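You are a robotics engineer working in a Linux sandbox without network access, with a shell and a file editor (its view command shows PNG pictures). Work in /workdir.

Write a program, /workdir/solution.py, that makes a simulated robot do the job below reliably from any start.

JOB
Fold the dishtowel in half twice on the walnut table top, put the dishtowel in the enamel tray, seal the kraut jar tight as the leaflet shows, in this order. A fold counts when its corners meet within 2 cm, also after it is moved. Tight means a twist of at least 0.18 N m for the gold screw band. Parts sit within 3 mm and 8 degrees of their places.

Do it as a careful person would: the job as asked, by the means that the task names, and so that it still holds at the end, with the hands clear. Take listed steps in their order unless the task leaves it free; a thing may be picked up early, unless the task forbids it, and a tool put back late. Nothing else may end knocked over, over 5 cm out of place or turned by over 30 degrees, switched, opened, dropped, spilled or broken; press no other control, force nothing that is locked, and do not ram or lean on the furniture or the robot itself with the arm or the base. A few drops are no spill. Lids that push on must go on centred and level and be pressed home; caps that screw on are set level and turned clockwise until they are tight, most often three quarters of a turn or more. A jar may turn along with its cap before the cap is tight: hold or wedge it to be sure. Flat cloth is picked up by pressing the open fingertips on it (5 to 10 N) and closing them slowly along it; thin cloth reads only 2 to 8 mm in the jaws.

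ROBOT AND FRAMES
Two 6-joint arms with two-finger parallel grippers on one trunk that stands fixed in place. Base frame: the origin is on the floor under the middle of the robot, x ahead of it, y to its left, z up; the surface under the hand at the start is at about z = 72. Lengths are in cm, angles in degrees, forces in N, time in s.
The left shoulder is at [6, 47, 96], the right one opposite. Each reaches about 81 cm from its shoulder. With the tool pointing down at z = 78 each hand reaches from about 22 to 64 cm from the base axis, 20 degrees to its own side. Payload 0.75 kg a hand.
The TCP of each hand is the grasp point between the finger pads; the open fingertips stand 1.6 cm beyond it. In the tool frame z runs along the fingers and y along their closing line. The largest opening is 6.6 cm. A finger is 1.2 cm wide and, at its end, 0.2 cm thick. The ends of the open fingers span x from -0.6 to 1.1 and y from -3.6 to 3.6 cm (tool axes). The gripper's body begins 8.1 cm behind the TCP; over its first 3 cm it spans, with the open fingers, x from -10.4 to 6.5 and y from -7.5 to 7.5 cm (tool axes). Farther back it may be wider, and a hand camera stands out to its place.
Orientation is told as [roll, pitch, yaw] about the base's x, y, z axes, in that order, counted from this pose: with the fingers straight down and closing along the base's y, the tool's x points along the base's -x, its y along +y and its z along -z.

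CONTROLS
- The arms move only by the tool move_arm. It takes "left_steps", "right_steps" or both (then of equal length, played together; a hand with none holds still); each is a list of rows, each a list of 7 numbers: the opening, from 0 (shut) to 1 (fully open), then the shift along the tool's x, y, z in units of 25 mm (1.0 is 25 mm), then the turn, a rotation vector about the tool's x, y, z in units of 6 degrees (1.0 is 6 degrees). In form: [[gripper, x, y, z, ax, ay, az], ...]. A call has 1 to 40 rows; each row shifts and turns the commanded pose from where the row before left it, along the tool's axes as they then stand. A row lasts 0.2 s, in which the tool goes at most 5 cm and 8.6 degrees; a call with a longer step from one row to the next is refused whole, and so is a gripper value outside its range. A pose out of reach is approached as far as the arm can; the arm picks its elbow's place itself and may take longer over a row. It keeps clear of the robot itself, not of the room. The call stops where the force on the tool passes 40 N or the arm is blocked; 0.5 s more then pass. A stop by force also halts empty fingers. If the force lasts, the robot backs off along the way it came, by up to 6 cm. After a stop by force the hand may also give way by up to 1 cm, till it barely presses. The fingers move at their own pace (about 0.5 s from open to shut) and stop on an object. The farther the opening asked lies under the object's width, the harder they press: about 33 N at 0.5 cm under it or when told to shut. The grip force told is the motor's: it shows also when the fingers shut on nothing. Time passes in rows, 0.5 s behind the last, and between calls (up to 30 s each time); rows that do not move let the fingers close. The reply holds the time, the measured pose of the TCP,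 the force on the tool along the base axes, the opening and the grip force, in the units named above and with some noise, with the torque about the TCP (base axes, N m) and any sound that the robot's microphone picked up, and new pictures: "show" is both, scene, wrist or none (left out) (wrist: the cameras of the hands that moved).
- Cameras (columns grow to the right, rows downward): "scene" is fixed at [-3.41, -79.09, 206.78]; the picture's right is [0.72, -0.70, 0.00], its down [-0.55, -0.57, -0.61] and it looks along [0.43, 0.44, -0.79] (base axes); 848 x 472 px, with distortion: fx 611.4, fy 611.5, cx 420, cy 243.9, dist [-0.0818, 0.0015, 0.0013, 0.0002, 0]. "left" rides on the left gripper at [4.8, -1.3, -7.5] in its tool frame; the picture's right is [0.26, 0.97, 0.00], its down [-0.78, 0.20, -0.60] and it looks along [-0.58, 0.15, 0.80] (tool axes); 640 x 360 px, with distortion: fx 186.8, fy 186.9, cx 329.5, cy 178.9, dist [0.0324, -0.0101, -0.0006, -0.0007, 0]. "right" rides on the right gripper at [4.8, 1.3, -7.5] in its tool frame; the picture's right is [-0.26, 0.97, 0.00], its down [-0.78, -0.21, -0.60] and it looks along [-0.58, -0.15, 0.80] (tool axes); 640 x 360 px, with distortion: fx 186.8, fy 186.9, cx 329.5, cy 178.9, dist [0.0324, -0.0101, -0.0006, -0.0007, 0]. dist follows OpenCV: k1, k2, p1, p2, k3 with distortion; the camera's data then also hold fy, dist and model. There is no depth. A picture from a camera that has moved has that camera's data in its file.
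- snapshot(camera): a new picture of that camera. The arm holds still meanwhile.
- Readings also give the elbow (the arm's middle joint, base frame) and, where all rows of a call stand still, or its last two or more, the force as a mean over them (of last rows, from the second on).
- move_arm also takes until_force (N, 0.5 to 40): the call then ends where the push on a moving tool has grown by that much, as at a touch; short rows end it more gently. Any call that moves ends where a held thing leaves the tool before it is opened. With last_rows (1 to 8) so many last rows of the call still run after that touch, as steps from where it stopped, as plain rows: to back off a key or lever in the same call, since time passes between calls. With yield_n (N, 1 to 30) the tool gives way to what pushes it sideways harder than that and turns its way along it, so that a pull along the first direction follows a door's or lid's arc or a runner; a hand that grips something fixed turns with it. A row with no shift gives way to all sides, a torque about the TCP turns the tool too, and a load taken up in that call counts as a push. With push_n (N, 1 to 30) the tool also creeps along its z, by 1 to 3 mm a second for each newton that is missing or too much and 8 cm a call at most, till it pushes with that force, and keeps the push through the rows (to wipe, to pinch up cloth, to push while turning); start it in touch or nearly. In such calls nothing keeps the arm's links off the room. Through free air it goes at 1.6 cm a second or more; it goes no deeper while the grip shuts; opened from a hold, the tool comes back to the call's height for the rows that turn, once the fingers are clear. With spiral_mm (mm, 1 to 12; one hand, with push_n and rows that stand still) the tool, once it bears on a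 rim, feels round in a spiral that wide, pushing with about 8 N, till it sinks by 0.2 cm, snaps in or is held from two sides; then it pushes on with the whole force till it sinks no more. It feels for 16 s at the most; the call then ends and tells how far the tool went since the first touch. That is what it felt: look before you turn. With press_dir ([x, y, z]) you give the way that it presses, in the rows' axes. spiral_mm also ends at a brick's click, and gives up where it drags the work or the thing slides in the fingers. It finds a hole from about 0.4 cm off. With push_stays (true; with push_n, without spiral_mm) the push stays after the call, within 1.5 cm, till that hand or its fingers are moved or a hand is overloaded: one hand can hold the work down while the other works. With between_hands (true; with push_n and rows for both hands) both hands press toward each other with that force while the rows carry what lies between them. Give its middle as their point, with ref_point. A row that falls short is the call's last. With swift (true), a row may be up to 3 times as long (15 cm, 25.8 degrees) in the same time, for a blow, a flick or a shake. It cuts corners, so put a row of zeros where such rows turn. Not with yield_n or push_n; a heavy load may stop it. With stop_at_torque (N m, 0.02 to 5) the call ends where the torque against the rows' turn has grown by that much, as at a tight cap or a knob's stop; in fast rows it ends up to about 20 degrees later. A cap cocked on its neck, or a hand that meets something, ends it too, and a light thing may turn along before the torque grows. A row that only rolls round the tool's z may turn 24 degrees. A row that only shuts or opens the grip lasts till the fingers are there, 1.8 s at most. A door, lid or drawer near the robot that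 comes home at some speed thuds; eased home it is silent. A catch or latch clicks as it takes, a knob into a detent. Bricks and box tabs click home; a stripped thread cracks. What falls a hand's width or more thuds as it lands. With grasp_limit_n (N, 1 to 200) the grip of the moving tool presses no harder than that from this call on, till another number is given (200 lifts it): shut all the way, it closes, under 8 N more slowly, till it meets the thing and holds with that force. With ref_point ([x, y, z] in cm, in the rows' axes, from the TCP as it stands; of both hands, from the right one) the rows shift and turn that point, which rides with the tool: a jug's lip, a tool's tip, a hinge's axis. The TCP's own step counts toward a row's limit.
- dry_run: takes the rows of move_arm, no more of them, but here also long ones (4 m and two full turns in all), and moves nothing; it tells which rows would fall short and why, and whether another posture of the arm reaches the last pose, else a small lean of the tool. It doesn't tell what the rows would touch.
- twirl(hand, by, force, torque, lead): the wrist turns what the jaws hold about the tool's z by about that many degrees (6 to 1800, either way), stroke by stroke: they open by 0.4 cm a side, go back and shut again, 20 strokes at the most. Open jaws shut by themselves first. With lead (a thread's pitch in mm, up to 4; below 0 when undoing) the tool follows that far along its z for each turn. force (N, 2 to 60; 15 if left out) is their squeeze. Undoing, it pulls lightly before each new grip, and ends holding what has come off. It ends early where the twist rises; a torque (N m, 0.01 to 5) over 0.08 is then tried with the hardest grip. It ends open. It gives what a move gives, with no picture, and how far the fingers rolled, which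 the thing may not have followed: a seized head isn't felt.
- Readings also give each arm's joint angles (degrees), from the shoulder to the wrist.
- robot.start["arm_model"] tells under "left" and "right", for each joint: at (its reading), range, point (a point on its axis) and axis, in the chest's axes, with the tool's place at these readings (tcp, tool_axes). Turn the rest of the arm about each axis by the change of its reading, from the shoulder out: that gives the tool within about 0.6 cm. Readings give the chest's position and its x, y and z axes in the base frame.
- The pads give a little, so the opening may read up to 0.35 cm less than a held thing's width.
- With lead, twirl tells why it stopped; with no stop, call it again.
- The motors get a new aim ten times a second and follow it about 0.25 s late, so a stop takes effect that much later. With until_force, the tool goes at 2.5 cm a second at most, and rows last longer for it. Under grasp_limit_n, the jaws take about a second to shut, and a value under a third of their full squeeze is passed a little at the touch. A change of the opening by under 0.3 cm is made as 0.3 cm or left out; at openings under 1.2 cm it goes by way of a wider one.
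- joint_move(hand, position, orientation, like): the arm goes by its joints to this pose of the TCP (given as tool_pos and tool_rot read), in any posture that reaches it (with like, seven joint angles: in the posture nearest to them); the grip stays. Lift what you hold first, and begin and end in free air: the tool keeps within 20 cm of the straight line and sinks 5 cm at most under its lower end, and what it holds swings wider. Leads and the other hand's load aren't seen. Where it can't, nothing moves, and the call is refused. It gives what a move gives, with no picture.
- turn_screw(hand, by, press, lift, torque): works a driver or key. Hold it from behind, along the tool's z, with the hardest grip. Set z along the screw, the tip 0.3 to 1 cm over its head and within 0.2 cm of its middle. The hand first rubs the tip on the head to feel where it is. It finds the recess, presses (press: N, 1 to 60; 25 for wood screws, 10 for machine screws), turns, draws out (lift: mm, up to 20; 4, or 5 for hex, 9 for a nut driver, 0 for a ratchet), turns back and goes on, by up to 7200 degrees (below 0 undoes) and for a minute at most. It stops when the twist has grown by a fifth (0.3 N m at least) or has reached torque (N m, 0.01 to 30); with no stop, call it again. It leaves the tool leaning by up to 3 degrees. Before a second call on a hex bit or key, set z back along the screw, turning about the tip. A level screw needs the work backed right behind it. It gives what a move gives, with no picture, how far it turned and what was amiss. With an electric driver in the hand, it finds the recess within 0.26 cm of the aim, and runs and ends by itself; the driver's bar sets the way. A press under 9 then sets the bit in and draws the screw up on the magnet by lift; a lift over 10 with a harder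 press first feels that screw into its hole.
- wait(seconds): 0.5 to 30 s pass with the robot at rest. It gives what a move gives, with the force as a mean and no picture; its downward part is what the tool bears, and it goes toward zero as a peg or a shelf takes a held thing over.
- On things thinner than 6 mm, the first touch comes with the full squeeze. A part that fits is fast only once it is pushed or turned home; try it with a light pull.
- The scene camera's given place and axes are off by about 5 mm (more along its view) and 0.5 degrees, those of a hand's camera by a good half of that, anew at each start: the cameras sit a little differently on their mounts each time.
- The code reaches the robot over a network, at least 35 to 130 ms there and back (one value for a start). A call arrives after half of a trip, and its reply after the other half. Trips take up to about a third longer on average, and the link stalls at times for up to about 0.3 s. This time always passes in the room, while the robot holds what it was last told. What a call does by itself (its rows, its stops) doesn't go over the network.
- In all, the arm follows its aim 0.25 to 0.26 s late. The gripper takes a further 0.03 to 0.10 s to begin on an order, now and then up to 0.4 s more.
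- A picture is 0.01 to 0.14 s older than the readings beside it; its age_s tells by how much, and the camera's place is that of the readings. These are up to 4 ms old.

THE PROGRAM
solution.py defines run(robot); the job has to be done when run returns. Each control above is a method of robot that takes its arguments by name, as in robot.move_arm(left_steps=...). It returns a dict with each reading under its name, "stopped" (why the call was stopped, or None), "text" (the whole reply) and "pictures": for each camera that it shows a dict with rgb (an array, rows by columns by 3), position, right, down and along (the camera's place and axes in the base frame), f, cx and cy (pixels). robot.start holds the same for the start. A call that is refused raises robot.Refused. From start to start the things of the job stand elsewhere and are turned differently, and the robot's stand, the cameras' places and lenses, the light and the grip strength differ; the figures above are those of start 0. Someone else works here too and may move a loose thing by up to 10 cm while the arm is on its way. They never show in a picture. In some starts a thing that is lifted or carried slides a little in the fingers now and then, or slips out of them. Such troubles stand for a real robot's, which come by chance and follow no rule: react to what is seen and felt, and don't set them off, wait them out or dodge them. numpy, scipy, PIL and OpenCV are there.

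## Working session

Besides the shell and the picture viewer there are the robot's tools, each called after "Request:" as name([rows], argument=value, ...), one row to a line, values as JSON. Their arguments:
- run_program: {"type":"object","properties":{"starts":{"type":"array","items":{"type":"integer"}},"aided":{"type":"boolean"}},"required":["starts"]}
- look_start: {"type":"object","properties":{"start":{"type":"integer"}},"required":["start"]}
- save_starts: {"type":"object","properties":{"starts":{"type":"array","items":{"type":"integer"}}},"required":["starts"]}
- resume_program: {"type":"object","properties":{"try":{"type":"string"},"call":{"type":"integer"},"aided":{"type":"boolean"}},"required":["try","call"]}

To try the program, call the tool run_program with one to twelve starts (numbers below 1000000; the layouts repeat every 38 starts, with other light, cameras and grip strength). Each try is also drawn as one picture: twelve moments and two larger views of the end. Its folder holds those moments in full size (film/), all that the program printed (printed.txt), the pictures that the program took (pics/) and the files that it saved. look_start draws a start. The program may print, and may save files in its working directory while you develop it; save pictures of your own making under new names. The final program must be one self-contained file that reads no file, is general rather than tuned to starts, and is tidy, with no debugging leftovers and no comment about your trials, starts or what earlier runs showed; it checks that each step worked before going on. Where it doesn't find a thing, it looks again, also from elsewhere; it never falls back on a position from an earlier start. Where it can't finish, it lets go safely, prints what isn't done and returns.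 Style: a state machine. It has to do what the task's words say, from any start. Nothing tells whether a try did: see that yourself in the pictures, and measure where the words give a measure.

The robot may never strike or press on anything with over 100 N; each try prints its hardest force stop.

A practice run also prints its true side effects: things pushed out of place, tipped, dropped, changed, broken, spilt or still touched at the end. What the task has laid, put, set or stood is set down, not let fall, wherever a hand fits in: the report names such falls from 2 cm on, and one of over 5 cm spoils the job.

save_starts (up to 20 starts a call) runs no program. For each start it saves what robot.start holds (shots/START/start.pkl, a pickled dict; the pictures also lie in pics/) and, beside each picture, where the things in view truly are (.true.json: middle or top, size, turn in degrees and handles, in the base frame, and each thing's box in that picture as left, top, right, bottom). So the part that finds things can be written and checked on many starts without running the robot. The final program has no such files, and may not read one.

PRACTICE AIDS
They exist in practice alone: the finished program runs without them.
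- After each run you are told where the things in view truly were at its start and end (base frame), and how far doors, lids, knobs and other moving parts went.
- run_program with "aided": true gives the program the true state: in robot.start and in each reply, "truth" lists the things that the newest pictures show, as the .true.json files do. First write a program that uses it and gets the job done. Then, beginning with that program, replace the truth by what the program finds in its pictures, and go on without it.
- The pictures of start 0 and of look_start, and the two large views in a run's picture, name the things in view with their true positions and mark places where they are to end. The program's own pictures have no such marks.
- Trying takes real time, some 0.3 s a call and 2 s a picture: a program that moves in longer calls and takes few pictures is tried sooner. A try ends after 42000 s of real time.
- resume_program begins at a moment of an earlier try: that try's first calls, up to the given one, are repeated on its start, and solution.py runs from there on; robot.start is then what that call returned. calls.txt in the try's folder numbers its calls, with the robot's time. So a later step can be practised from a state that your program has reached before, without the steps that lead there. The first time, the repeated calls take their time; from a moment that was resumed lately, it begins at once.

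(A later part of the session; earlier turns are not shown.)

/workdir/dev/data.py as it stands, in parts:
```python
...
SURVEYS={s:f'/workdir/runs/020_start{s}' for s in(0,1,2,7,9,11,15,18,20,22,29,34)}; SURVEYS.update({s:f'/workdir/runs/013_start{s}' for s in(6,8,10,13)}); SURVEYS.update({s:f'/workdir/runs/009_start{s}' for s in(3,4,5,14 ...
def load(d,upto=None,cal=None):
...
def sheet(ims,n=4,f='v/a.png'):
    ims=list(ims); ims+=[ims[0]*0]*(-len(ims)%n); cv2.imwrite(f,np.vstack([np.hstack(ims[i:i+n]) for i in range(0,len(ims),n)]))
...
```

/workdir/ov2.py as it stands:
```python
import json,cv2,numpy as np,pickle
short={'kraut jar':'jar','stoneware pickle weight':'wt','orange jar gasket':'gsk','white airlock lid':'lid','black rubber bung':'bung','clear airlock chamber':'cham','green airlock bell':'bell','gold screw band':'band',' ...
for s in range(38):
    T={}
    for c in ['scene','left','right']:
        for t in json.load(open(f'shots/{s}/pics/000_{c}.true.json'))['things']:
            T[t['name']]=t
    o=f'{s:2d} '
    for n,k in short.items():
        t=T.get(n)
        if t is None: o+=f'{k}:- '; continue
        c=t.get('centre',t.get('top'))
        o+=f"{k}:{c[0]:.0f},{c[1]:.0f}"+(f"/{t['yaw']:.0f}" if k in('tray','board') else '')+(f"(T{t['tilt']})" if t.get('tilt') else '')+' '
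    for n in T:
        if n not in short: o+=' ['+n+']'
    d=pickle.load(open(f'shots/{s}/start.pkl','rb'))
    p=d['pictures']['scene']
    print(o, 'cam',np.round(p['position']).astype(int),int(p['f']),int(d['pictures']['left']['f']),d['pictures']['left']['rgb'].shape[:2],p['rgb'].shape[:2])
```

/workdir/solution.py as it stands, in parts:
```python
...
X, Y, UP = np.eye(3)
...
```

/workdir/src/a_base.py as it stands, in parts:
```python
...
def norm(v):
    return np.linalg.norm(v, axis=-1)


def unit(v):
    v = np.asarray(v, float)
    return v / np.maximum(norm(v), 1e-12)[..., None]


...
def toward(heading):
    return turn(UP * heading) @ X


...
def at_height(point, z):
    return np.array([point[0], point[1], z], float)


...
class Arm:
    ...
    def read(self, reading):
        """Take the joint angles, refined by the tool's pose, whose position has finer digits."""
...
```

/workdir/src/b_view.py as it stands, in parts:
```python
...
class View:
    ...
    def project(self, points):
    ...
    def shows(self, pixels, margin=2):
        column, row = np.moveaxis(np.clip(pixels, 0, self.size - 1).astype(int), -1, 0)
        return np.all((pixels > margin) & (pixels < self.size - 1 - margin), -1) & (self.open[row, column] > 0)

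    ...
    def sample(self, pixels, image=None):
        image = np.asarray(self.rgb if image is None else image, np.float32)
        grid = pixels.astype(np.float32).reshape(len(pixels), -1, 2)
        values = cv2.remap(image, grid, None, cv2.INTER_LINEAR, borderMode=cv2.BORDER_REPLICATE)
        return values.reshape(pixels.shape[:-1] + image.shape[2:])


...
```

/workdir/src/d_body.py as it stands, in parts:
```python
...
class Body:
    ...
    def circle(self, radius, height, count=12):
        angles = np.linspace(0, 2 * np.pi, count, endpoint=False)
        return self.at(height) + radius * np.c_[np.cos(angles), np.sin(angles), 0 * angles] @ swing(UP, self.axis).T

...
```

```bash
cd /workdir && cat mk.sh dev/harness.py dev/data.py dev/cl.py dev/x6.py dev/y1.py dev/t.py dev/lg.sh dev/mont.py dev/src.py dev/ortho.py
```

```text
#!/bin/sh
# usage: mk.sh DEVFILE...
cd /workdir; (cat src/[a-y]_*.py; cat dev/harness.py; for f in "$@"; do cat dev/$f.py; done) > solution.py; python -c "import solution"


# ================================================================ DEV HARNESS
import os, pickle, time, traceback
np.set_printoptions(precision=2, suppress=True, linewidth=200)
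START = int(os.getcwd().split("start")[-1].split("_")[0]) if "start" in os.getcwd() else -1
LOGF = open('log.txt', 'w') if START >= 0 else None
class Tap:
    def __init__(s, r): s.r = r; s.start = r.start; s.Refused = r.Refused; s.log = [('start', {}, r.start, None)]; s.last = r.start; s.T = {}; s.rig = None; s.up(r.start)
    def up(s, r):
        for t in r.get('truth') or []: s.T[t['name']] = t
    def __getattr__(s, n):
        def f(**k):
            r = getattr(s.r, n)(**k); s.up(r)
            s.log.append((n, k, r, [(a.aim.copy(), a.goal, a.band.copy()) for a in s.rig.arms] if s.rig else None))
            if 'time_s' in r: s.last = r
            if r.get('stopped'): log('   STOP', r['stopped'][:150])
            for key in r:
                if 'out of reach' in key: log('   SHORT', key[:10], str(r[key])[:200])
            return r
        return f
TAP = None
def log(*a):
    if LOGF: print(f"[{len(TAP.log)-1} t{TAP.last['time_s']:.0f}]" if TAP else '', *a, file=LOGF, flush=True)
def cached_calibration(rig, force=False):
    f = f'/workdir/dev/cal/{START}.pkl'
    if os.path.exists(f) and not force:
        for a, c in zip(rig.arms, pickle.load(open(f, 'rb'))): a.offsets, a.sag, a.mount = c
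        views = None
    else:
        views = survey(rig); t = time.time(); s = calibrate(rig.arms, views); v, pts, cov, n = calibrate.debug
        log('calibrated', n, s, time.time() - t, v[:12], v[15:27], np.sqrt(np.diag(cov))[:12])
        pickle.dump([(a.offsets, a.sag, a.mount) for a in rig.arms], open(f, 'wb'))
    for a in rig.arms: a.goal = a.pose
    return views
def run(robot):
    global TAP
    TAP = Tap(robot)
    try: experiment(TAP)
    except Exception: log(traceback.format_exc()); print(traceback.format_exc()[-400:])
    finally: pickle.dump(TAP.log, open('log.pkl', 'wb'))
def new_rig(tap):
    tap.rig = Rig(tap); return tap.rig
exec(open('/workdir/dev/src.py').read())
NAMES=dict(weight='stoneware pickle weight',gasket='orange jar gasket',lid='white airlock lid',band='gold screw band',bung='black rubber bung',chamber='clear airlock chamber',bell='green airlock bell',cap='red airlock cap',jar='kraut jar',board='airlock parts board',tray='enamel tray',towel='dishtowel',leaflet='kraut jar leaflet',table='walnut table top')
SURVEYS={s:f'/workdir/runs/020_start{s}' for s in(0,1,2,7,9,11,15,18,20,22,29,34)}; SURVEYS.update({s:f'/workdir/runs/013_start{s}' for s in(6,8,10,13)}); SURVEYS.update({s:f'/workdir/runs/009_start{s}' for s in(3,4,5,14)})
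def load(d,upto=None,cal=None):
    L=pickle.load(open(d+'/log.pkl','rb')); s=int(d.split('start')[-1].split('_')[0]); arms=[Arm(n,L[0][2]) for n in('left','right')]
    f=d+'/cal.pkl' if os.path.exists(d+'/cal.pkl') else f'/workdir/dev/cal/{s}.pkl'
    for a,c in zip(arms,pickle.load(open(f,'rb'))): a.offsets,a.sag,a.mount=c
    views=[];T={}
    for i,e in enumerate(L[:upto]):
        r=e[2]
        for t in r.get('truth') or []: T[t['name']]=t
        if 'left_tool_pos' in r:
            for a in arms: a.read(r)
        for a in arms:
            if a.name in (r.get('pictures') or {}): v=View(r['pictures'][a.name],a); v.call=i; v.T={k:T[n] for k,n in NAMES.items() if n in T}; views.append(v)
    for a in arms:
        if any(v.arm is a for v in views): balance_white(a,views[:30])
    return arms,views,{k:T[n] for k,n in NAMES.items() if n in T}
def draw(v,bodies,c=None,r=60,k=4,others=()):
    p=v.project(bodies[0].middle if c is None else c); M=np.array([[-k,0,k*(r+p[0])],[0,-k,k*(r+p[1])]],float)
    im=cv2.warpAffine(v.rgb,M,(int(2*r*k),int(2*r*k)),flags=cv2.INTER_CUBIC)
    for b in bodies:
        P=b.edges(v,list(bodies)+list(others))[0]
        for q in v.project(P)@M[:,:2].T+M[:,2]: cv2.circle(im,(int(round(q[0])),int(round(q[1]))),1,(255,0,255),-1)
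    return im[...,::-1]
def sheet(ims,n=4,f='v/a.png'):
    ims=list(ims); ims+=[ims[0]*0]*(-len(ims)%n); cv2.imwrite(f,np.vstack([np.hstack(ims[i:i+n]) for i in range(0,len(ims),n)]))
def profile(pairs,r1,z0,z1,st=.02,others=()):
    """pairs: (body, view). mean edginess over (r,z) on the half facing the eye and the far half"""
    R=np.arange(.1,r1,st);Z=np.arange(z1,z0,-st); acc=np.zeros((2,len(Z),len(R))); n=acc*0
    for b,v in pairs:
        f=unit(np.cross(b.axis,np.cross(v.eye-b.foot,b.axis))); s=np.cross(b.axis,f)
        for th in np.arange(0,6.28,.2):
            P=b.foot+Z[:,None,None]*b.axis+R[None,:,None]*(np.cos(th)*f+np.sin(th)*s); px,nn=v.normals(P,np.cos(th)*s-np.sin(th)*f)
            ok=v.shows(px); k=int(np.cos(th)<0); e=v.edginess(px,nn); acc[k]+=np.minimum(e/(1-e),5)*ok; n[k]+=ok
    return acc/(n+1),R,Z
def show_profile(pairs,r1,z0,z1,st=.02,k=2):
    A,R,Z=profile(pairs,r1,z0,z1,st); A=A/A.max((1,2),keepdims=True); im=np.stack([A[0],(A[0]*A[1])**.5,A[1]],-1)**1.5
    im=cv2.resize((im*255).astype(np.uint8),None,fx=k,fy=k,interpolation=cv2.INTER_CUBIC)
    for ring in pairs[0][0].rings:
        for r in ring[:2]:
            for z in ring[2:]: cv2.circle(im,(int(((r-.1)/st+.5)*k),int(((z1-z)/st+.5)*k)),3,(0,255,255),1)
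    return im
import itertools
def corners(): return np.array(TAP.T['dishtowel']['own_corners'])
def cl(tag,rig,arms=None): log(tag,' '.join(f"{a.name[0]}{a.pose[0].round(1).tolist()} w{a.width} Fz{a.force[2]:.0f}" for a in arms or rig.arms),'|',corners().tolist(),TAP.T['dishtowel']['top_z'])
def tip_pose(tip,axes):
    low=max(-0.6*-axes[2,0],1.1*-axes[2,0])
    return tip+UP*low-FINGER*axes[:,2],axes
def body_clear(pose):
    pts=np.array([[6.5,1.5,-6],[6.5,-1.5,-6],[6.5,1.5,-9],[6.5,-1.5,-9]]+[[x,y,z] for x in(-2.6,2.6) for y in(-7.5,7.5) for z in(-8.1,-11)]+[[3,0,-20],[-3,0,-20]])@pose[1].T+pose[0]
    return np.all((pts[:,0]>18.5)|(pts[:,2]>85))
def can(a,pose): return body_clear(pose) and a.reaches(*pose)
def pinch(rig,jobs,w0=6.,F=9,base=.2,n=4,show='both',lift=3.,hover=6,tries=2):
    """jobs: arm -> (point, axes)"""
    way=lambda a,lift=0.,push=0.,w=None:(*tip_pose(at_height(jobs[a][0],TABLE+base+lift),jobs[a][1]),w,-UP*push)
    rig.move({a:[way(a,max(hover,min(a.goal[0][2]-TABLE-2,12)),0,w0),way(a,min(hover,3.))] for a in jobs},still=1)
    rig.settle(list(jobs),.2,2); todo=list(jobs)
    for k in range(tries):
        rig.move({a:[way(a),way(a,0,F+5*k)] for a in todo},speed=5,free=False,still=1); cl('press',rig,jobs)
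        rig.grip(todo,*np.linspace(w0,0,n+1)[1:],0)
        if rig.stopped: rig.grip(todo,0,0)
        rig.move({a:[way(a),way(a,1.2)] for a in todo},speed=6,free=False,still=1)
        todo=[a for a in jobs if a.width<.1]
        if not todo: break
        log('missed',[a.name for a in todo]); rig.grip(todo,w0)
    rig.move({a:[way(a,lift)] for a in jobs},speed=6,free=False,show=show); cl('lift',rig,jobs)
    return not todo
def release(rig,arms,w=3.,up=14,d=np.zeros(3)):
    rig.grip(arms,w/2,w)
    rig.move({a:[(a.goal[0]+UP*1.5+d*1.5,a.goal[1]),(a.goal[0]+UP*4+d*2,a.goal[1]),(a.goal[0]+UP*up+d*2,a.goal[1],JAWS)] for a in arms},speed=10,show='both')
def spread():
    C=corners(); return np.round([norm((C[i]-C[j])[:2]) for i in range(4) for j in range(i)],1)
def lay_path(p,d,h,last=.8): return [at_height(p+d*x,TABLE+z) for x,z in [(-h-7,h+1.2),(-h-1,h-1.8),(-h+3,h-4.5),(-2,3),(0,last)]]
def frame():
    C=corners(); C=C[np.argsort(-C[:,1])]; l=C[:2][np.argsort(C[:2,0])]; r=C[2:][np.argsort(C[2:,0])]
    v=unit((l-r).mean(0)*[1,1,0]); return l,r,np.cross(v,UP),v
def lay_poses(grips,end,dphi,d,h,roll,last):
    Rz=turn(UP*dphi); r=np.cross(UP,d)*np.sign(d[0])
    rolls=np.array([1,1,.8,.2,0] if d[0]<0 else [0,0,.2,.9,1])*roll
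    return {a:[tip_pose(p+Rz@o,turn(-r*t)@Rz@A) for p,t in zip(lay_path(end,d,h,last),rolls)] for a,(o,A) in grips.items()}
def hang_and_lay(rig,grips,mid,plan,dphi,d,end,h,show='scene'):
    up=at_height(mid,TABLE+h+2); top=lay_path(end,d,h)[0]+UP*.8
    rig.move({a:[tip_pose(up-UP*3+o,B)] for a,(o,B) in grips.items()},speed=10,free=False)
    rig.move({a:[tip_pose(up+(top-up)*t*t+turn(UP*dphi*t)@o,turn(UP*dphi*t)@B) for t in(.1,.25,.4,.55,.7)[:1+int(abs(dphi)/20)]]+[(plan[a][0][0]+UP*.8,plan[a][0][1])] for a,(o,B) in grips.items()},speed=10,still=3,show='both',free=False); cl('high',rig)
    rig.move({a:plan[a][:3] for a in grips},speed=8,show=show,free=False); cl('mid',rig)
    rig.move({a:plan[a][3:] for a in grips},speed=8,show=show,free=False); cl('laid',rig)
def fold1(rig,w0=6.,F=10,inset=5,taut=.4):
    L,R=rig.arms; l,r,u,v=frame(); hd=bearing(u); H={L:hd-90,R:hd+90}
    M={L:l.mean(0)-v*inset,R:r.mean(0)+v*inset}; h=15.9-w0/2; c=(M[L]+M[R])/2
    dphi=(-12 if c[1]<-7 else 0)-hd; d=-turn(UP*dphi)@u; end=np.array([max(29.5,c[0]-16.5),c[1]-(1.5 if c[1]<-7 else 0),0])
    grips={}
    for a in M:
        o=(M[a]-c)*[1,1,0]; o+=unit(o)*taut
        for t,roll in sorted(itertools.product(range(0,50,5),(15,)),key=sum):
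            A=tool_axes(H[a],t)
            if can(a,tip_pose(M[a],A)) and can(a,tip_pose(M[a]+UP*(h+2),A)) and all(can(a,w) for w in lay_poses({a:(o,A)},end,dphi,d,h,roll,.8)[a]): break
        else: raise Trouble('no reach')
        log('lean',a.name,t); grips[a]=o,A
    if not pinch(rig,{a:(M[a],grips[a][1]) for a in M},w0,F,show='scene'): return
    hang_and_lay(rig,grips,c,lay_poses(grips,end,dphi,d,h,15,.8),dphi,d,end,h)
    release(rig,rig.arms); cl('end1',rig); log(spread())
    return end
def carry_plan(grips,u,h,turns,want):
    opts=[]
    for dphi,sg,ex,ey,roll in itertools.product(turns,(1,-1),np.arange(28,52,2.),np.arange(-24,16,2.),(0,15,30)):
        r=turn(UP*dphi)@u; d=np.cross(UP,r)*sg; end=np.array([ex,ey,0])
        box=np.array([end+d*a+r*b for a in(2,-h-4) for b in(-7.5,7.5)])
        if box[:,0].min()<want[0]-19 or box[:,1].min()<want[1]-20 or box[:,1].max()>want[1]+19: continue
        opts.append((abs(d[1])*2+roll/15+norm((box.mean(0)-want+[6,6,0])[:2])/10+2*(d[0]>0),dphi,d,end,roll))
    for cost,dphi,d,end,roll in sorted(opts,key=lambda o:o[0]):
        plan=lay_poses(grips,end,dphi,d,h,roll,1.2)
        if all(can(a,plan[a][i]) for i in(0,-1,2) for a in plan):
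            log('carry',dphi,d,end,roll); return plan,dphi,d,end
    raise Trouble('no carry plan')
def fold2(rig,kind,F=13,w0=6.3,w1=5.5):
    L,R=rig.arms; l,r,u,v=frame(); c=(l+r).mean(0)/2; crease=c-u*14.3; hd=bearing(u)
    far,near=(L,R) if c[1]>-2 and L.reaches(*tip_pose(crease+u*13,tool_axes(hd))) else (R,L); side=1 if far is L else -1
    P={near:crease+u*2.3,far:crease+u*13}; A={near:tool_axes(hd,28),far:tool_axes(hd,0)}
    log('fold2',kind,far.name,P[near],P[far],[can(a,tip_pose(P[a],A[a])) for a in P])
    at=lambda a,z,w=None,y=0,push=0:(*tip_pose(at_height(P[a]+v*y,TABLE+z),A[a]),w,-UP*push)
    rig.move({a:[at(a,12,w0,14 if a is L else -14),at(a,8,w0)] for a in P},show='both')
    if kind=='G3':
        rig.move({a:[at(a,3.5)] for a in P})
        if not pinch(rig,{near:(P[near],A[near])},w0,F,base=.4,lift=4,hover=3): return
    elif not pinch(rig,{a:(P[a],A[a]) for a in P},w0,F,base=.4,lift=3): return
    again=[far] if kind=='G1' else [far,near]
    rig.move({a:[at(a,1.3)] for a in ([near] if kind=='G3' else P)},speed=5,free=False)
    rig.grip(again,3,w1,show='both'); cl('opened',rig)
    rig.move({a:[at(a,.4),at(a,.4,push=2)] for a in again},speed=4,free=False,show='both'); rig.grip(again,3.5,1.5,0,0)
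    if rig.stopped: rig.grip(again,0,0)
    rig.move({a:[at(a,3)] for a in P},speed=5,free=False,show='both'); cl('regrip',rig)
    h=17.5; mid=(P[near]+P[far])/2; dz=1. if kind=='G1' else 0
    grips={a:((P[a]-mid)*1.05+UP*(dz/2 if a is near else -dz/2),A[a]) for a in P}
    plan,dphi,d,end=carry_plan(grips,u,h,[side*t for t in(90,75,60,45)],np.array(TAP.T0))
    hang_and_lay(rig,grips,mid,plan,dphi,d,end,h)
    release(rig,rig.arms,w=3.5,d=d*(d[0]>0)); cl('end2',rig); log(spread())
    return d,end
def experiment(tap):
    rig=new_rig(tap); cached_calibration(rig); L,R=rig.arms; rig.call('snapshot',camera='scene'); tap.T0=corners().mean(0)
    kind={3:'G1',13:'G1',5:'G1',4:'G2',6:'G2',10:'G2',8:'G3',14:'G3'}[START]
    if fold1(rig) is None: return
    fold2(rig,kind)
    rig.move({L:[(np.array([30,40,100.]),tool_axes(-45))],R:[(np.array([30,-20,95.]),tool_axes(45,10))]},show='both')
def experiment(tap):
    rig=new_rig(tap); cached_calibration(rig,force=True); L,R=rig.arms
    if START not in (0,2,9,18,22,34): return
    rig.call('snapshot',camera='scene'); j=np.array(tap.T['kraut jar']['centre']); p=at_height(j,82.6); hd=bearing(p-L.shoulder)
    t=next(t for t in range(0,50,5) if L.reaches(p+UP*6,tool_axes(hd,t)) and L.reaches(p,tool_axes(hd,t))); A=tool_axes(hd,t); log('tilt',t)
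    rig.move({R:[(np.array([34,-20,92.]),tool_axes(45,20))],L:[(p+UP*8-toward(hd)*3,A)]},still=1,show='wrist')
    rig.move({L:[(p+UP*4,A)]},still=1,show='wrist'); rig.settle([L],.1,2); rig.move({L:[(p,A)]},speed=6,still=1,show='wrist'); rig.settle([L],.1,2)
    rig.grip([L],5.4,4,0,show='wrist'); log('w',L.width,L.pose[0],L.force)
    for k,(dz,f) in enumerate([(.5,0),(.5,3),(.5,6),(1,6)]):
        rig.move({L:[(p+UP*dz,A,None,UP*f)]},speed=4,still=3,free=False,show='wrist'); log(dz,f,L.pose[0]-p,L.force,tap.T['kraut jar'])
    q=p+np.array([-2,-12,0])
    rig.move({L:[(q+UP,A,None,UP*6)]},speed=6,still=2,free=False,show='wrist'); log(L.pose[0]-q,L.force,tap.T['kraut jar'])
    rig.move({L:[(q+UP*.1,A,None,-UP*1)]},speed=3,still=2,free=False,show='wrist'); log(L.pose[0]-q,L.force,tap.T['kraut jar'])
    rig.grip([L],5.5,JAWS); rig.move({L:[(q+UP*7,A)]},speed=6,show='both'); log(tap.T['kraut jar'])
    c=at_height(q,83)+np.array([-6,-11,0]); rig.move({R:[(c+UP*6,tool_axes(55,55)),(c,tool_axes(55,70))]},still=1,show='wrist')
exec(open('/workdir/dev/data.py').read())
import json
rs=np.random.RandomState(0)
for s in sorted(SURVEYS):
    P=np.load(f'dev/cal/{s}.npy'); P=P[(P[:,2]>74)&(P[:,2]<99)&(P[:,0]>52)&(P[:,0]<98)&(np.abs(P[:,1])<50)]
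    tri=P[rs.randint(len(P),size=(300,3))]; n=unit(np.cross(tri[:,1]-tri[:,0],tri[:,2]-tri[:,0])); ok=np.abs(np.einsum('kj,knj->kn',n,P[None]-tri[:,:1]))<.5
    I=P[ok[(ok.sum(1)*(np.abs(n[:,0])>.7)).argmax()]]; c=I.mean(0); n=np.linalg.svd(I-c)[2][2]; n*=-np.sign(n[0]); u=unit(n*[1,1,0]); w=np.cross(UP,u); a=(I-c)@w
    foot=c+u*(c[2]-72)*n[2]/norm(n[:2])+w*(a.max()+a.min())/2
    T=load(SURVEYS[s])[2].get('leaflet'); 
    print(s,len(P),len(I),'lean %.1f'%np.degrees(np.arcsin(n[2])),'yaw %.1f'%(bearing(-u)-90),'width %.1f'%np.ptp(a),'z %.1f %.1f'%(I[:,2].min(),I[:,2].max()),(foot-u*9.65)[:2],T and (T['centre'][:2],T['yaw']))
#!/bin/sh
r=$1; from=$2; shift; shift
for s in "$@"; do echo == $s; sed -n "/$from/,\$p" /workdir/runs/${r}_start$s/log.txt | grep -v -e press -e laid | sed -e 's/, /,/g' -e 's/ l\[[^]]*\]//' -e 's/ r\[[^]]*\]//' -e 's/ Fz[-0-9]*//g' -e 's/^\[\([0-9]*\) t[0-9]*\]/\1/' -e 's/\],\[/ ; /g' -e 's/,72\.[12]//g'| cut -c1-170; done
import cv2,numpy as np,sys,glob
def mont(files,out,cols=2,scale=1.0,crop=None,flip=True,label=True):
    ims=[]
    for f in files:
        i=cv2.imread(f) if isinstance(f,str) else f
        if flip and not (isinstance(f,str) and 'scene' in f): i=i[::-1,::-1]
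        if crop: i=i[crop[1]:crop[3],crop[0]:crop[2]]
        i=cv2.resize(np.ascontiguousarray(i),None,fx=scale,fy=scale,interpolation=cv2.INTER_CUBIC if scale>1 else cv2.INTER_AREA)
        if label and isinstance(f,str): cv2.putText(i,f.split('/')[-1][:-4],(3,14),0,.5,(0,255,255),1)
        ims.append(i)
    H=max(i.shape[0] for i in ims);W=max(i.shape[1] for i in ims)
    ims=[cv2.copyMakeBorder(i,0,H-i.shape[0],0,W-i.shape[1],0) for i in ims]
    while len(ims)%cols: ims.append(np.zeros_like(ims[0]))
    cv2.imwrite(out,np.vstack([np.hstack(ims[i:i+cols]) for i in range(0,len(ims),cols)]))
import glob,pickle,sys,time,os
exec(''.join(open(f).read() for f in sorted(glob.glob('/workdir/src/[a-y]_*.py'))))
np.set_printoptions(precision=2,suppress=True,linewidth=190)
def log(*a): pass
exec(open('/workdir/dev/data.py').read())
def ortho(vs,z,x0=15,x1=85,y0=-5,y1=70,r=.25):
    G=np.stack(np.meshgrid(np.arange(x1,x0,-r),np.arange(y1,y0,-r),[z],indexing='ij'),-1)[:,:,0]
    C=[];W=[]
    for v in vs:
        p=v.project(G); d=G-v.eye; C.append(v.sample(p)); W.append(v.shows(p)*(np.maximum(-d[...,2],0)/norm(d))**3/norm(d))
    C=np.array(C);W=np.array(W)
    o=np.argsort(C,0); Ws=np.take_along_axis(np.repeat(W[...,None],3,-1),o,0).cumsum(0); k=(Ws<Ws[-1]*.5).sum(0)
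    return np.take_along_axis(np.take_along_axis(C,o,0),k[None],0)[0]*(Ws[-1]>0),G
out=[]
for s,d in sorted(SURVEYS.items()):
    arms,views,T=load(d,15); t=time.time(); im,G=ortho([v for v in views[2:] if v.arm.name=='left'],73.); im=im.astype(np.uint8).copy()
    for n in list(NAMES)[:9]:
        if n in T: c=T[n]['centre']; cv2.circle(im,(int(round((70-c[1])*4)),int(round((85-c[0])*4))),1,(255,0,255),-1)
    cv2.putText(im,str(s),(3,14),0,.5,(0,255,255),1); out.append(im[...,::-1])
print(time.time()-t)
cv2.imwrite('v/a.png',np.vstack([np.hstack(out[i:i+5]) for i in range(0,20,5)]))
```

```bash
cd /workdir && python3 ov2.py | head -60; ls shots | head -50; ls runs | tail -30
```

```text
 0 jar:68,20 wt:48,36 gsk:68,37 lid:51,23 bung:50,29 cham:40,34 bell:58,23 band:54,51 cap:42,32 board:- tray:62,-42/-114 towel:51,-5 table:64,-3  cam [ -3 -79 207] 611 186 (360, 640) (472, 848)
 1 jar:65,22 wt:49,18 gsk:73,34 lid:42,35 bung:60,30(T180) cham:35,14(T91) bell:53,38 band:37,20 cap:34,31 board:67,35/-105 tray:59,-41/-93 towel:51,-5 table:64,-3  cam [ -8 132 210] 611 186 (360, 640) (472, 848)
 2 jar:62,20 wt:37,21 gsk:62,35 lid:35,28 bung:45,16 cham:62,42 bell:40,38 band:46,24 cap:30,18 board:57,38/-114 tray:51,-46/-73 towel:44,-9 table:59,-8  cam [-15 -73 209] 611 186 (360, 640) (472, 848)
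 3 jar:51,30 wt:62,26 gsk:58,46 lid:38,31 bung:66,44 cham:52,52 bell:70,31 band:34,47 cap:29,31 board:52,46/-96 tray:51,-34/-96 towel:46,-0 table:59,2  cam [  0 101 118] 533 186 (360, 640) (472, 848)
 4 jar:57,26 wt:52,34 gsk:55,44 lid:46,31 bung:62,48 cham:26,32 bell:67,26 band:35,26 cap:35,41 board:49,45/-103 tray:53,-38/-89 towel:46,-0 table:59,2  cam [ 11 103 198] 561 186 (360, 640) (472, 848)
 5 jar:53,33 wt:45,55 gsk:56,43 lid:66,47 bung:52,49 cham:38,27 bell:72,31 band:29,36 cap:41,24 board:50,43/-90 tray:- towel:44,-0 table:59,2  [kraut jar leaflet] cam [  2  91 148] 497 186 (360, 640) (472, 848)
 6 jar:60,21 wt:38,21 gsk:56,38 lid:49,20 bung:45,29 cham:33,28 bell:51,46 band:32,36 cap:64,34 board:50,38/-87 tray:44,-44/-79 towel:47,-6 table:59,-3  cam [ 17  16 201] 484 186 (360, 640) (472, 848)
 7 jar:49,30 wt:69,40 gsk:56,45 lid:39,27 bung:53,36(T90) cham:31,43 bell:27,33 band:28,26 cap:68,30 board:50,44/-78 tray:50,-39/-117 towel:43,0 table:59,2  cam [ 30 -98 150] 515 186 (360, 640) (472, 848)
 8 jar:62,20 wt:46,12 gsk:56,33 lid:43,21 bung:63,38 cham:51,22 bell:37,28 band:31,17 cap:29,34 board:50,34/-105 tray:54,-47/-83 towel:49,-11 table:59,-8  cam [   9 -105  136] 580 186 (360, 640) (472, 848)
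 9 jar:59,26 wt:54,55 gsk:57,43 lid:69,42 bung:37,18(T1) cham:40,32 bell:34,32 band:36,50 cap:48,28 board:51,43/-89 tray:54,-39/-70 towel:46,-0 table:59,2  cam [ -3  90 150] 510 186 (360, 640) (472, 848)
10 jar:44,17 wt:54,22 gsk:60,33 lid:27,32 bung:59,40 cham:40,26 bell:62,45 band:31,18 cap:36,36 board:54,33/-89 tray:50,-49/-66 towel:46,-10 table:59,-8  cam [ -5  82 135] 533 186 (360, 640) (472, 848)
11 jar:50,23 wt:34,35 gsk:59,39 lid:30,25 bung:33,16(T65) cham:44,18(T90) bell:61,24 band:36,44 cap:37,21 board:54,42/-124 tray:53,-42/-64 towel:41,-5 table:54,-3  [kraut jar leaflet] cam [  6 -65 184] 587 186 (360, 640) (472, 848)
12 jar:49,31 wt:30,57 gsk:52,44 lid:38,32 bung:61,50 cham:45,57 bell:29,32 band:30,41 cap:27,49 board:46,45/-97 tray:45,-34/-120 towel:41,5 table:54,7  [kraut jar leaflet] cam [-20  90 132] 541 186 (360, 640) (472, 848)
13 jar:50,21 wt:54,30 gsk:62,44 lid:38,22 bung:42,16 cham:36,45 bell:24,38 band:29,21 cap:37,35 board:57,42/-69 tray:- towel:41,-5 table:54,-3  cam [ -6 114 170] 600 186 (360, 640) (472, 848)
14 jar:50,29 wt:68,34 gsk:56,43 lid:61,32 bung:63,40 cham:26,30 bell:37,34 band:56,56 cap:38,24 board:50,43/-90 tray:54,-38/-117 towel:47,-2 table:59,2  cam [  2 -49 181] 566 186 (360, 640) (472, 848)
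15 jar:58,15 wt:68,18 gsk:66,31 lid:47,14 bung:43,19 cham:45,40(T180) bell:42,42 band:33,18 cap:40,29 board:- tray:- towel:51,-10 table:64,-8  cam [ 17 100 194] 582 186 (360, 640) (472, 848)
16 jar:55,28 wt:75,44 gsk:56,47 lid:42,28 bung:46,35 cham:28,33 bell:38,38 band:32,25 cap:33,41 board:50,46/-85 tray:- towel:49,-1 table:59,2  cam [ -6  99 192] 570 186 (360, 640) (472, 848)
17 jar:57,26 wt:45,34 gsk:51,48 lid:46,24 bung:61,36 cham:38,34 bell:31,40 band:36,25 cap:27,32 board:45,46/-68 tray:- towel:48,0 table:59,2  [kraut jar leaflet] cam [ -3 101 191] 571 186 (360, 640) (472, 848)
18 jar:60,36 wt:65,59 gsk:60,47 lid:50,36 bung:32,42 cham:53,46(T20) bell:38,46 band:39,36 cap:72,32 board:54,47/-94 tray:61,-35/-111 towel:53,4 table:64,7  cam [ -2  93 212] 566 186 (360, 640) (472, 848)
19 jar:56,26 wt:27,31 gsk:56,43 lid:47,31 bung:40,50 cham:32,22 bell:55,56 band:36,30 cap:37,38 board:50,43/-89 tray:45,-38/-113 towel:46,-0 table:59,2  [kraut jar leaflet] cam [ -7 -54 177] 542 186 (360, 640) (472, 848)
20 jar:59,31 wt:45,38 gsk:56,52 lid:46,31 bung:66,49 cham:48,54 bell:53,42 band:32,39 cap:34,50 board:51,51/-81 tray:46,-32/-106 towel:46,5 table:59,7  cam [ -7  90 202] 543 186 (360, 640) (472, 848)
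21 jar:57,20 wt:48,18 gsk:52,34 lid:35,23 bung:26,34 cham:35,45 bell:73,36 band:26,22 cap:36,49 board:46,35/-95 tray:48,-38/-94 towel:37,-5 table:54,-3  [kraut jar leaflet] cam [  4 -77 179] 580 186 (360, 640) (472, 848)
22 jar:65,26 wt:38,32 gsk:70,42 lid:52,25 bung:44,13(T1) cham:44,34 bell:40,41 band:40,24 cap:47,34 board:- tray:46,-42/-101 towel:51,-5 table:64,-3  cam [ 17  67 179] 442 186 (360, 640) (472, 848)
23 jar:59,28 wt:33,30 gsk:67,43 lid:41,26 bung:26,24 cham:35,37 bell:40,34 band:46,56 cap:28,37 board:61,44/-98 tray:47,-37/-83 towel:43,-0 table:59,2  [kraut jar leaflet] cam [-63 100 223] 611 186 (360, 640) (472, 848)
24 jar:57,29 wt:37,36 gsk:66,44 lid:48,32 bung:47,52 cham:68,28 bell:56,56 band:44,45 cap:42,26 board:60,43/-84 tray:- towel:51,-0 table:64,2  cam [-34 118 213] 611 186 (360, 640) (472, 848)
25 jar:57,26 wt:38,36 gsk:66,44 lid:39,25 bung:55,35 cham:38,44 bell:63,34 band:29,27 cap:45,38 board:60,45/-95 tray:54,-38/-100 towel:43,-1 table:59,2  cam [ 13  77 170] 445 186 (360, 640) (472, 848)
26 jar:52,22 wt:41,22 gsk:57,34 lid:30,15 bung:35,12 cham:53,12 bell:28,23 band:32,38 cap:45,46 board:51,34/-89 tray:53,-46/-88 towel:46,-10 table:59,-8  cam [-14 -86 209] 611 186 (360, 640) (472, 848)
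27 jar:61,22 wt:75,30 gsk:56,33 lid:38,43 bung:37,32 cham:56,12 bell:45,44 band:45,19 cap:31,22 board:50,33/-90 tray:56,-48/-69 towel:46,-10 table:59,-8  cam [ -3  69 214] 543 186 (360, 640) (472, 848)
28 jar:65,25 wt:34,39 gsk:62,38 lid:51,50 bung:51,24 cham:52,19 bell:56,27 band:33,29 cap:38,20 board:- tray:62,-43/-120 towel:51,-5 table:64,-3  cam [ 15  65 175] 439 186 (360, 640) (472, 848)
29 jar:57,34 wt:63,44 gsk:48,48 lid:39,31 bung:42,22(T1) cham:34,18(T90) bell:64,53 band:27,52 cap:56,47 board:42,48/-91 tray:51,-31/-100 towel:41,5 table:54,7  [kraut jar leaflet] cam [  5 101 202] 538 186 (360, 640) (472, 848)
30 jar:53,25 wt:35,42 gsk:56,45 lid:71,38 bung:30,40 cham:41,22 bell:46,24 band:32,28 cap:40,29 board:51,47/-117 tray:42,-37/-108 towel:46,-0 table:59,2  cam [ 18 -91 164] 524 186 (360, 640) (472, 848)
31 jar:49,20 wt:42,33 gsk:62,44 lid:38,20 bung:56,46 cham:29,43 bell:59,14 band:28,27 cap:27,40 board:- tray:50,-42/-109 towel:47,-5 table:54,-3  cam [ 29  98 149] 480 186 (360, 640) (472, 848)
32 jar:60,20 wt:36,31 gsk:56,33 lid:49,16 bung:52,9 cham:26,20 bell:32,12 band:30,28 cap:56,44 board:50,33/-90 tray:54,-48/-115 towel:46,-10 table:59,-8  cam [   0 -103  130] 596 186 (360, 640) (472, 848)
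33 jar:55,26 wt:65,31 gsk:59,46 lid:25,30 bung:65,39 cham:54,35 bell:40,41 band:65,22 cap:44,25 board:53,46/-91 tray:59,-36/-113 towel:50,-1 table:59,2  cam [  6 -48 185] 595 186 (360, 640) (472, 848)
34 jar:60,23 wt:35,28 gsk:62,33 lid:50,20 bung:45,33(T65) cham:69,23 bell:40,41 band:41,16 cap:70,40 board:56,33/-90 tray:- towel:51,-10 table:64,-8  cam [-19 100 232] 611 186 (360, 640) (472, 848)
35 jar:54,16 wt:45,39 gsk:56,31 lid:44,18 bung:62,31 cham:35,31 bell:32,13 band:31,21 cap:60,45 board:50,31/-87 tray:42,-46/-80 towel:42,-11 table:59,-8  cam [  22 -118  196] 611 186 (360, 640) (472, 848)
36 jar:58,26 wt:29,38 gsk:56,43 lid:46,31 bung:56,36 cham:46,50 bell:38,26 band:30,28 cap:72,36 board:50,43/-90 tray:55,-40/-87 towel:42,-1 table:59,2  [kraut jar leaflet] cam [ -30 -106  224] 611 186 (360, 640) (472, 848)
37 jar:60,36 wt:71,50 gsk:57,48 lid:49,31 bung:43,24 cham:38,45 bell:49,57 band:29,33 cap:37,29 board:51,48/-88 tray:54,-29/-83 towel:46,5 table:59,7  cam [-28  85 194] 604 186 (360, 640) (472, 848)
0
1
10
11
12
13
14
15
16
17
18
19
2
20
21
22
23
24
25
26
27
28
29
3
30
31
32
33
34
35
36
37
4
5
6
7
8
9
017_start6
017_start8
018_start10
018_start13
018_start14
018_start3
018_start4
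018_start5
018_start6
018_start8
019_start10
019_start13
019_start14
019_start3
019_start4
019_start5
019_start6
019_start8
020_start0
020_start1
020_start11
020_start15
020_start18
020_start2
020_start20
020_start22
020_start29
020_start34
020_start7
020_start9
```

View /workdir/start0/pics/000_scene.png

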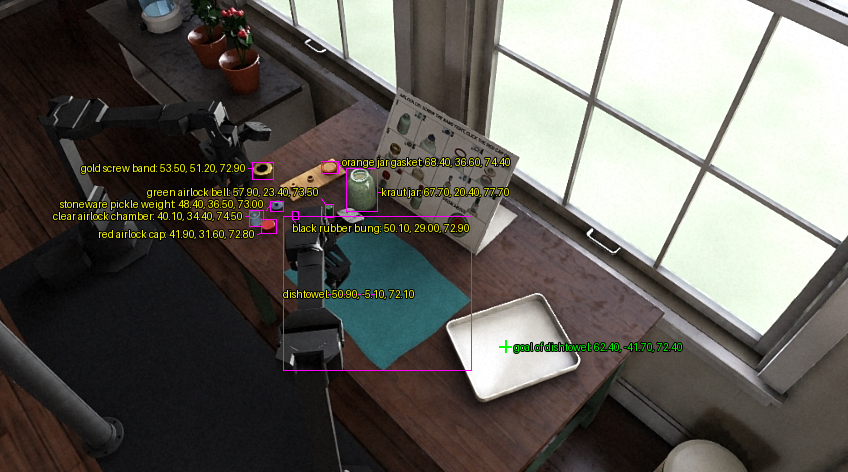

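```bash
cd /workdir && cat shots/3/pics/000_scene.true.json | python3 -c "
import json,sys
d=json.load(sys.stdin)
for t in (d if isinstance(d,list) else d.get('things',d)): print({k:v for k,v in t.items() if k not in('box','box_px')})" | cut -c1-420; ls v | head -60; ls runs/020_start0 runs/020_start0/pics | head -60
```

```text
{'name': 'dishtowel', 'centre': [45.9, -0.1, 72.1], 'corners': [[30.7, 20.8, 72.1], [30.7, -19.4, 72.1], [60.5, -20.4, 72.1], [60.4, 19.9, 72.1]], 'top_z': 72.2, 'own_corners': [[30.7, 20.8, 72.1], [30.7, -19.4, 72.1], [60.5, -20.4, 72.1], [60.4, 19.9, 72.1]], 'lies_open': 1.0}
{'name': 'walnut table top', 'top': [59.0, 2.0, 72.0], 'size': [119.0, 69.0], 'yaw': -90.0}
{'name': 'enamel tray', 'top': [50.7, -34.0, 72.4], 'size': [21.0, 26.0], 'yaw': -96.0}
{'name': 'kraut jar', 'centre': [51.0, 30.5, 77.7], 'size': [8.2, 8.2, 11.5], 'yaw': 166.0, 'tilt': 0, 'foot_top_z': [72.0, 83.5]}
{'name': 'stoneware pickle weight', 'centre': [61.9, 26.5, 73.0], 'size': [3.6, 3.6, 2.0], 'yaw': 3.0, 'tilt': 0, 'foot_top_z': [72.0, 74.0]}
{'name': 'orange jar gasket', 'centre': [57.7, 45.5, 74.4], 'size': [5.1, 5.1, 0.4], 'yaw': -96.0, 'tilt': 0, 'foot_top_z': [74.2, 74.6]}
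{'name': 'white airlock lid', 'centre': [37.8, 30.6, 73.0], 'size': [5.1, 5.1, 2.0], 'yaw': 128.0, 'tilt': 0, 'foot_top_z': [72.0, 74.0]}
{'name': 'black rubber bung', 'centre': [65.6, 43.7, 72.9], 'size': [2.2, 2.2, 1.9], 'yaw': 84.0, 'tilt': 0, 'foot_top_z': [72.0, 73.9]}
{'name': 'clear airlock chamber', 'centre': [51.9, 51.9, 74.5], 'size': [3.2, 3.2, 5.1], 'yaw': 129.0, 'tilt': 0, 'foot_top_z': [72.0, 77.1]}
{'name': 'green airlock bell', 'centre': [69.7, 31.0, 73.5], 'size': [1.9, 1.9, 3.1], 'yaw': -70.0, 'tilt': 0, 'foot_top_z': [72.0, 75.1]}
{'name': 'gold screw band', 'centre': [33.9, 46.8, 72.9], 'size': [5.8, 5.8, 1.9], 'yaw': -153.0, 'tilt': 0, 'foot_top_z': [72.0, 73.9]}
{'name': 'red airlock cap', 'centre': [29.0, 31.0, 72.8], 'size': [3.8, 3.8, 1.6], 'yaw': -39.0, 'tilt': 0, 'foot_top_z': [72.0, 73.6]}
{'name': 'airlock parts board', 'centre': [51.7, 46.2, 73.5], 'size': [8.0, 19.0, 3.0], 'yaw': -96.0, 'tilt': 0, 'foot_top_z': [72.0, 75.0]}
{'name': 'enamel tray', 'centre': [50.7, -34.0, 73.2], 'size': [22.0, 27.0, 2.5], 'yaw': -96.0, 'tilt': 0, 'foot_top_z': [72.0, 74.5]}
a.png
b.png
c.png
ov0.png
ov12.png
ov18.png
ov24.png
ov30.png
ov36.png
ov6.png
runs/020_start0:
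calls.txt
film
film.png
log.pkl
log.txt
pics
printed.txt
solution.py

runs/020_start0/pics:
000_left.json
000_left.png
000_right.json
000_right.png
000_scene.json
000_scene.png
001_left.json
001_left.png
001_right.json
001_right.png
002_left.json
002_left.png
002_right.json
002_right.png
003_left.json
003_left.png
003_right.json
003_right.png
005_left.json
005_left.png
005_right.json
005_right.png
006_left.json
006_left.png
006_right.json
006_right.png
007_left.json
007_left.png
007_right.json
007_right.png
009_left.json
009_left.png
009_right.json
009_right.png
010_left.json
010_left.png
010_right.json
010_right.png
011_left.json
011_left.png
011_right.json
011_right.png
013_left.json
013_left.png
013_right.json
013_right.png
014_left.json
014_left.png
014_right.json
```

```bash
cd /workdir && cat > dev/t.py <<'E'
exec(open('/workdir/dev/data.py').read())
arms,views,T=load(SURVEYS[2]); L=T['leaflet']; print(L)
c=np.array(L['centre']); u=toward(L['yaw']+90); w=np.cross(UP,u); foot=at_height(c,72)-u*9.65; s=unit(u*.5+UP*.866)
G=foot+np.arange(31,0,-.04)[:,None,None]*s+np.arange(22,-22,-.04)[None,:,None]*w
import glob,json
best=[]
for v in views:
    p=v.project(G[::20,::20]); best.append((v.shows(p).mean()*np.ptp(p[...,0])*np.ptp(p[...,1])*(v.shows(p).mean()>.9),v))
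v=max(best,key=lambda b:b[0])[1]; cv2.imwrite('v/a.png',v.sample(v.project(G))[...,::-1])
E
python3 dev/t.py; grep -l -i leaflet runs/00[1-6]*/printed.txt | head -3; ls pics | head
```

```text
{'name': 'kraut jar leaflet', 'centre': [81.4, 5.7, 85.3], 'size': [42.0, 19.3, 26.5], 'yaw': -93.0, 'tilt': 0, 'foot_top_z': [72.0, 98.5]}
runs/003_start19/printed.txt[ WARN:0@0.615] global loadsave.cpp:1063 imwrite_ Unsupported depth image for selected encoder is fallbacked to CV_8U.
```

View /workdir/v/a.png

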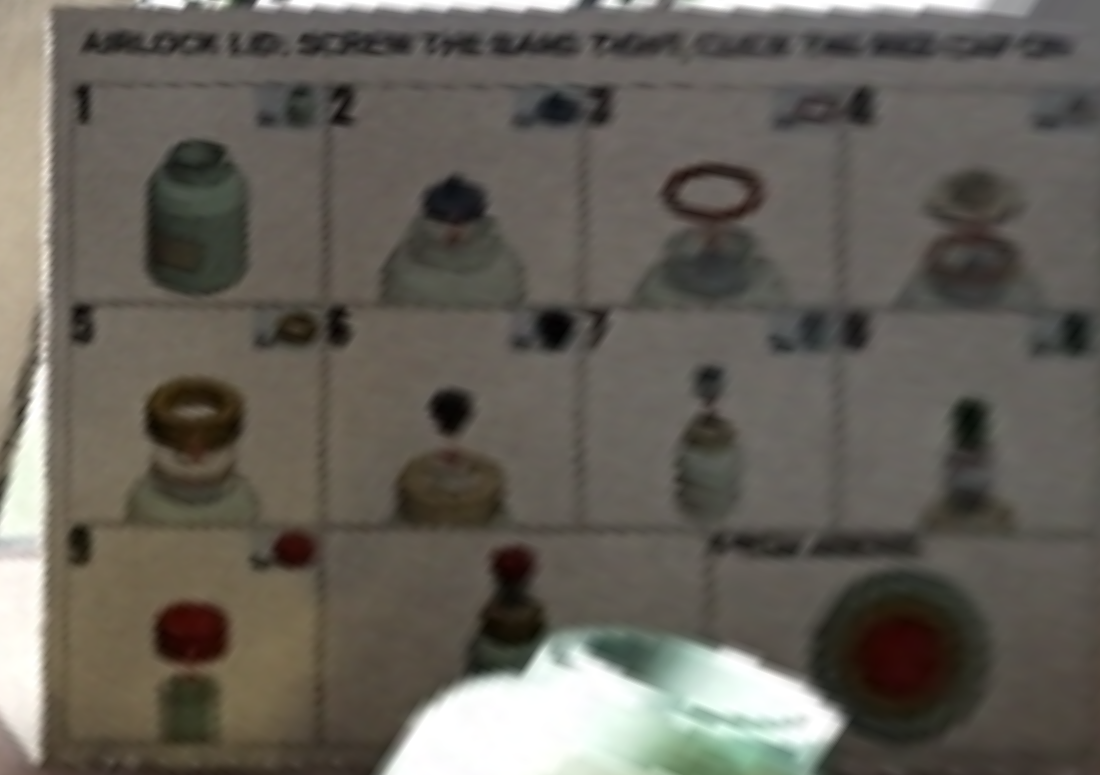

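```bash
cd /workdir && cat > dev/t.py <<'E'
exec(open('/workdir/dev/data.py').read())
arms,views,T=load(SURVEYS[4]); B=T['board']; c=at_height(B['centre'],72); u=toward(B['yaw']+90); w=np.cross(UP,u); print(B,T['gasket'])
vs=sorted(views,key=lambda v:-v.shows(v.project(c+np.arange(-9,10)[:,None]*u+UP)).mean()/norm(v.eye-c))[:4]
ims=[]
for v in vs:
    p=v.project(c+UP); k=3.5; M=np.array([[-k,0,k*(p[0]+110)],[0,-k,k*(p[1]+60)]]); im=cv2.warpAffine(v.rgb,M,(770,420),flags=cv2.INTER_CUBIC)
    for a in range(-9,10):
        for z in(1,3): q=v.project(c+u*a+UP*z)@M[:,:2].T+M[:,2]; cv2.circle(im,tuple(q.astype(int).tolist()),2 if a else 4,(255,0,255) if z==1 else (0,255,0),-1)
    ims.append(im[...,::-1])
sheet(ims,2)
E
python3 dev/t.py
```

```text
{'name': 'airlock parts board', 'centre': [49.0, 44.8, 73.5], 'size': [8.0, 19.0, 3.0], 'yaw': -103.0, 'tilt': 0, 'foot_top_z': [72.0, 75.0]} {'name': 'orange jar gasket', 'centre': [54.8, 43.5, 74.4], 'size': [5.1, 5.1, 0.4], 'yaw': -103.0, 'tilt': 0, 'foot_top_z': [74.2, 74.6]}
```

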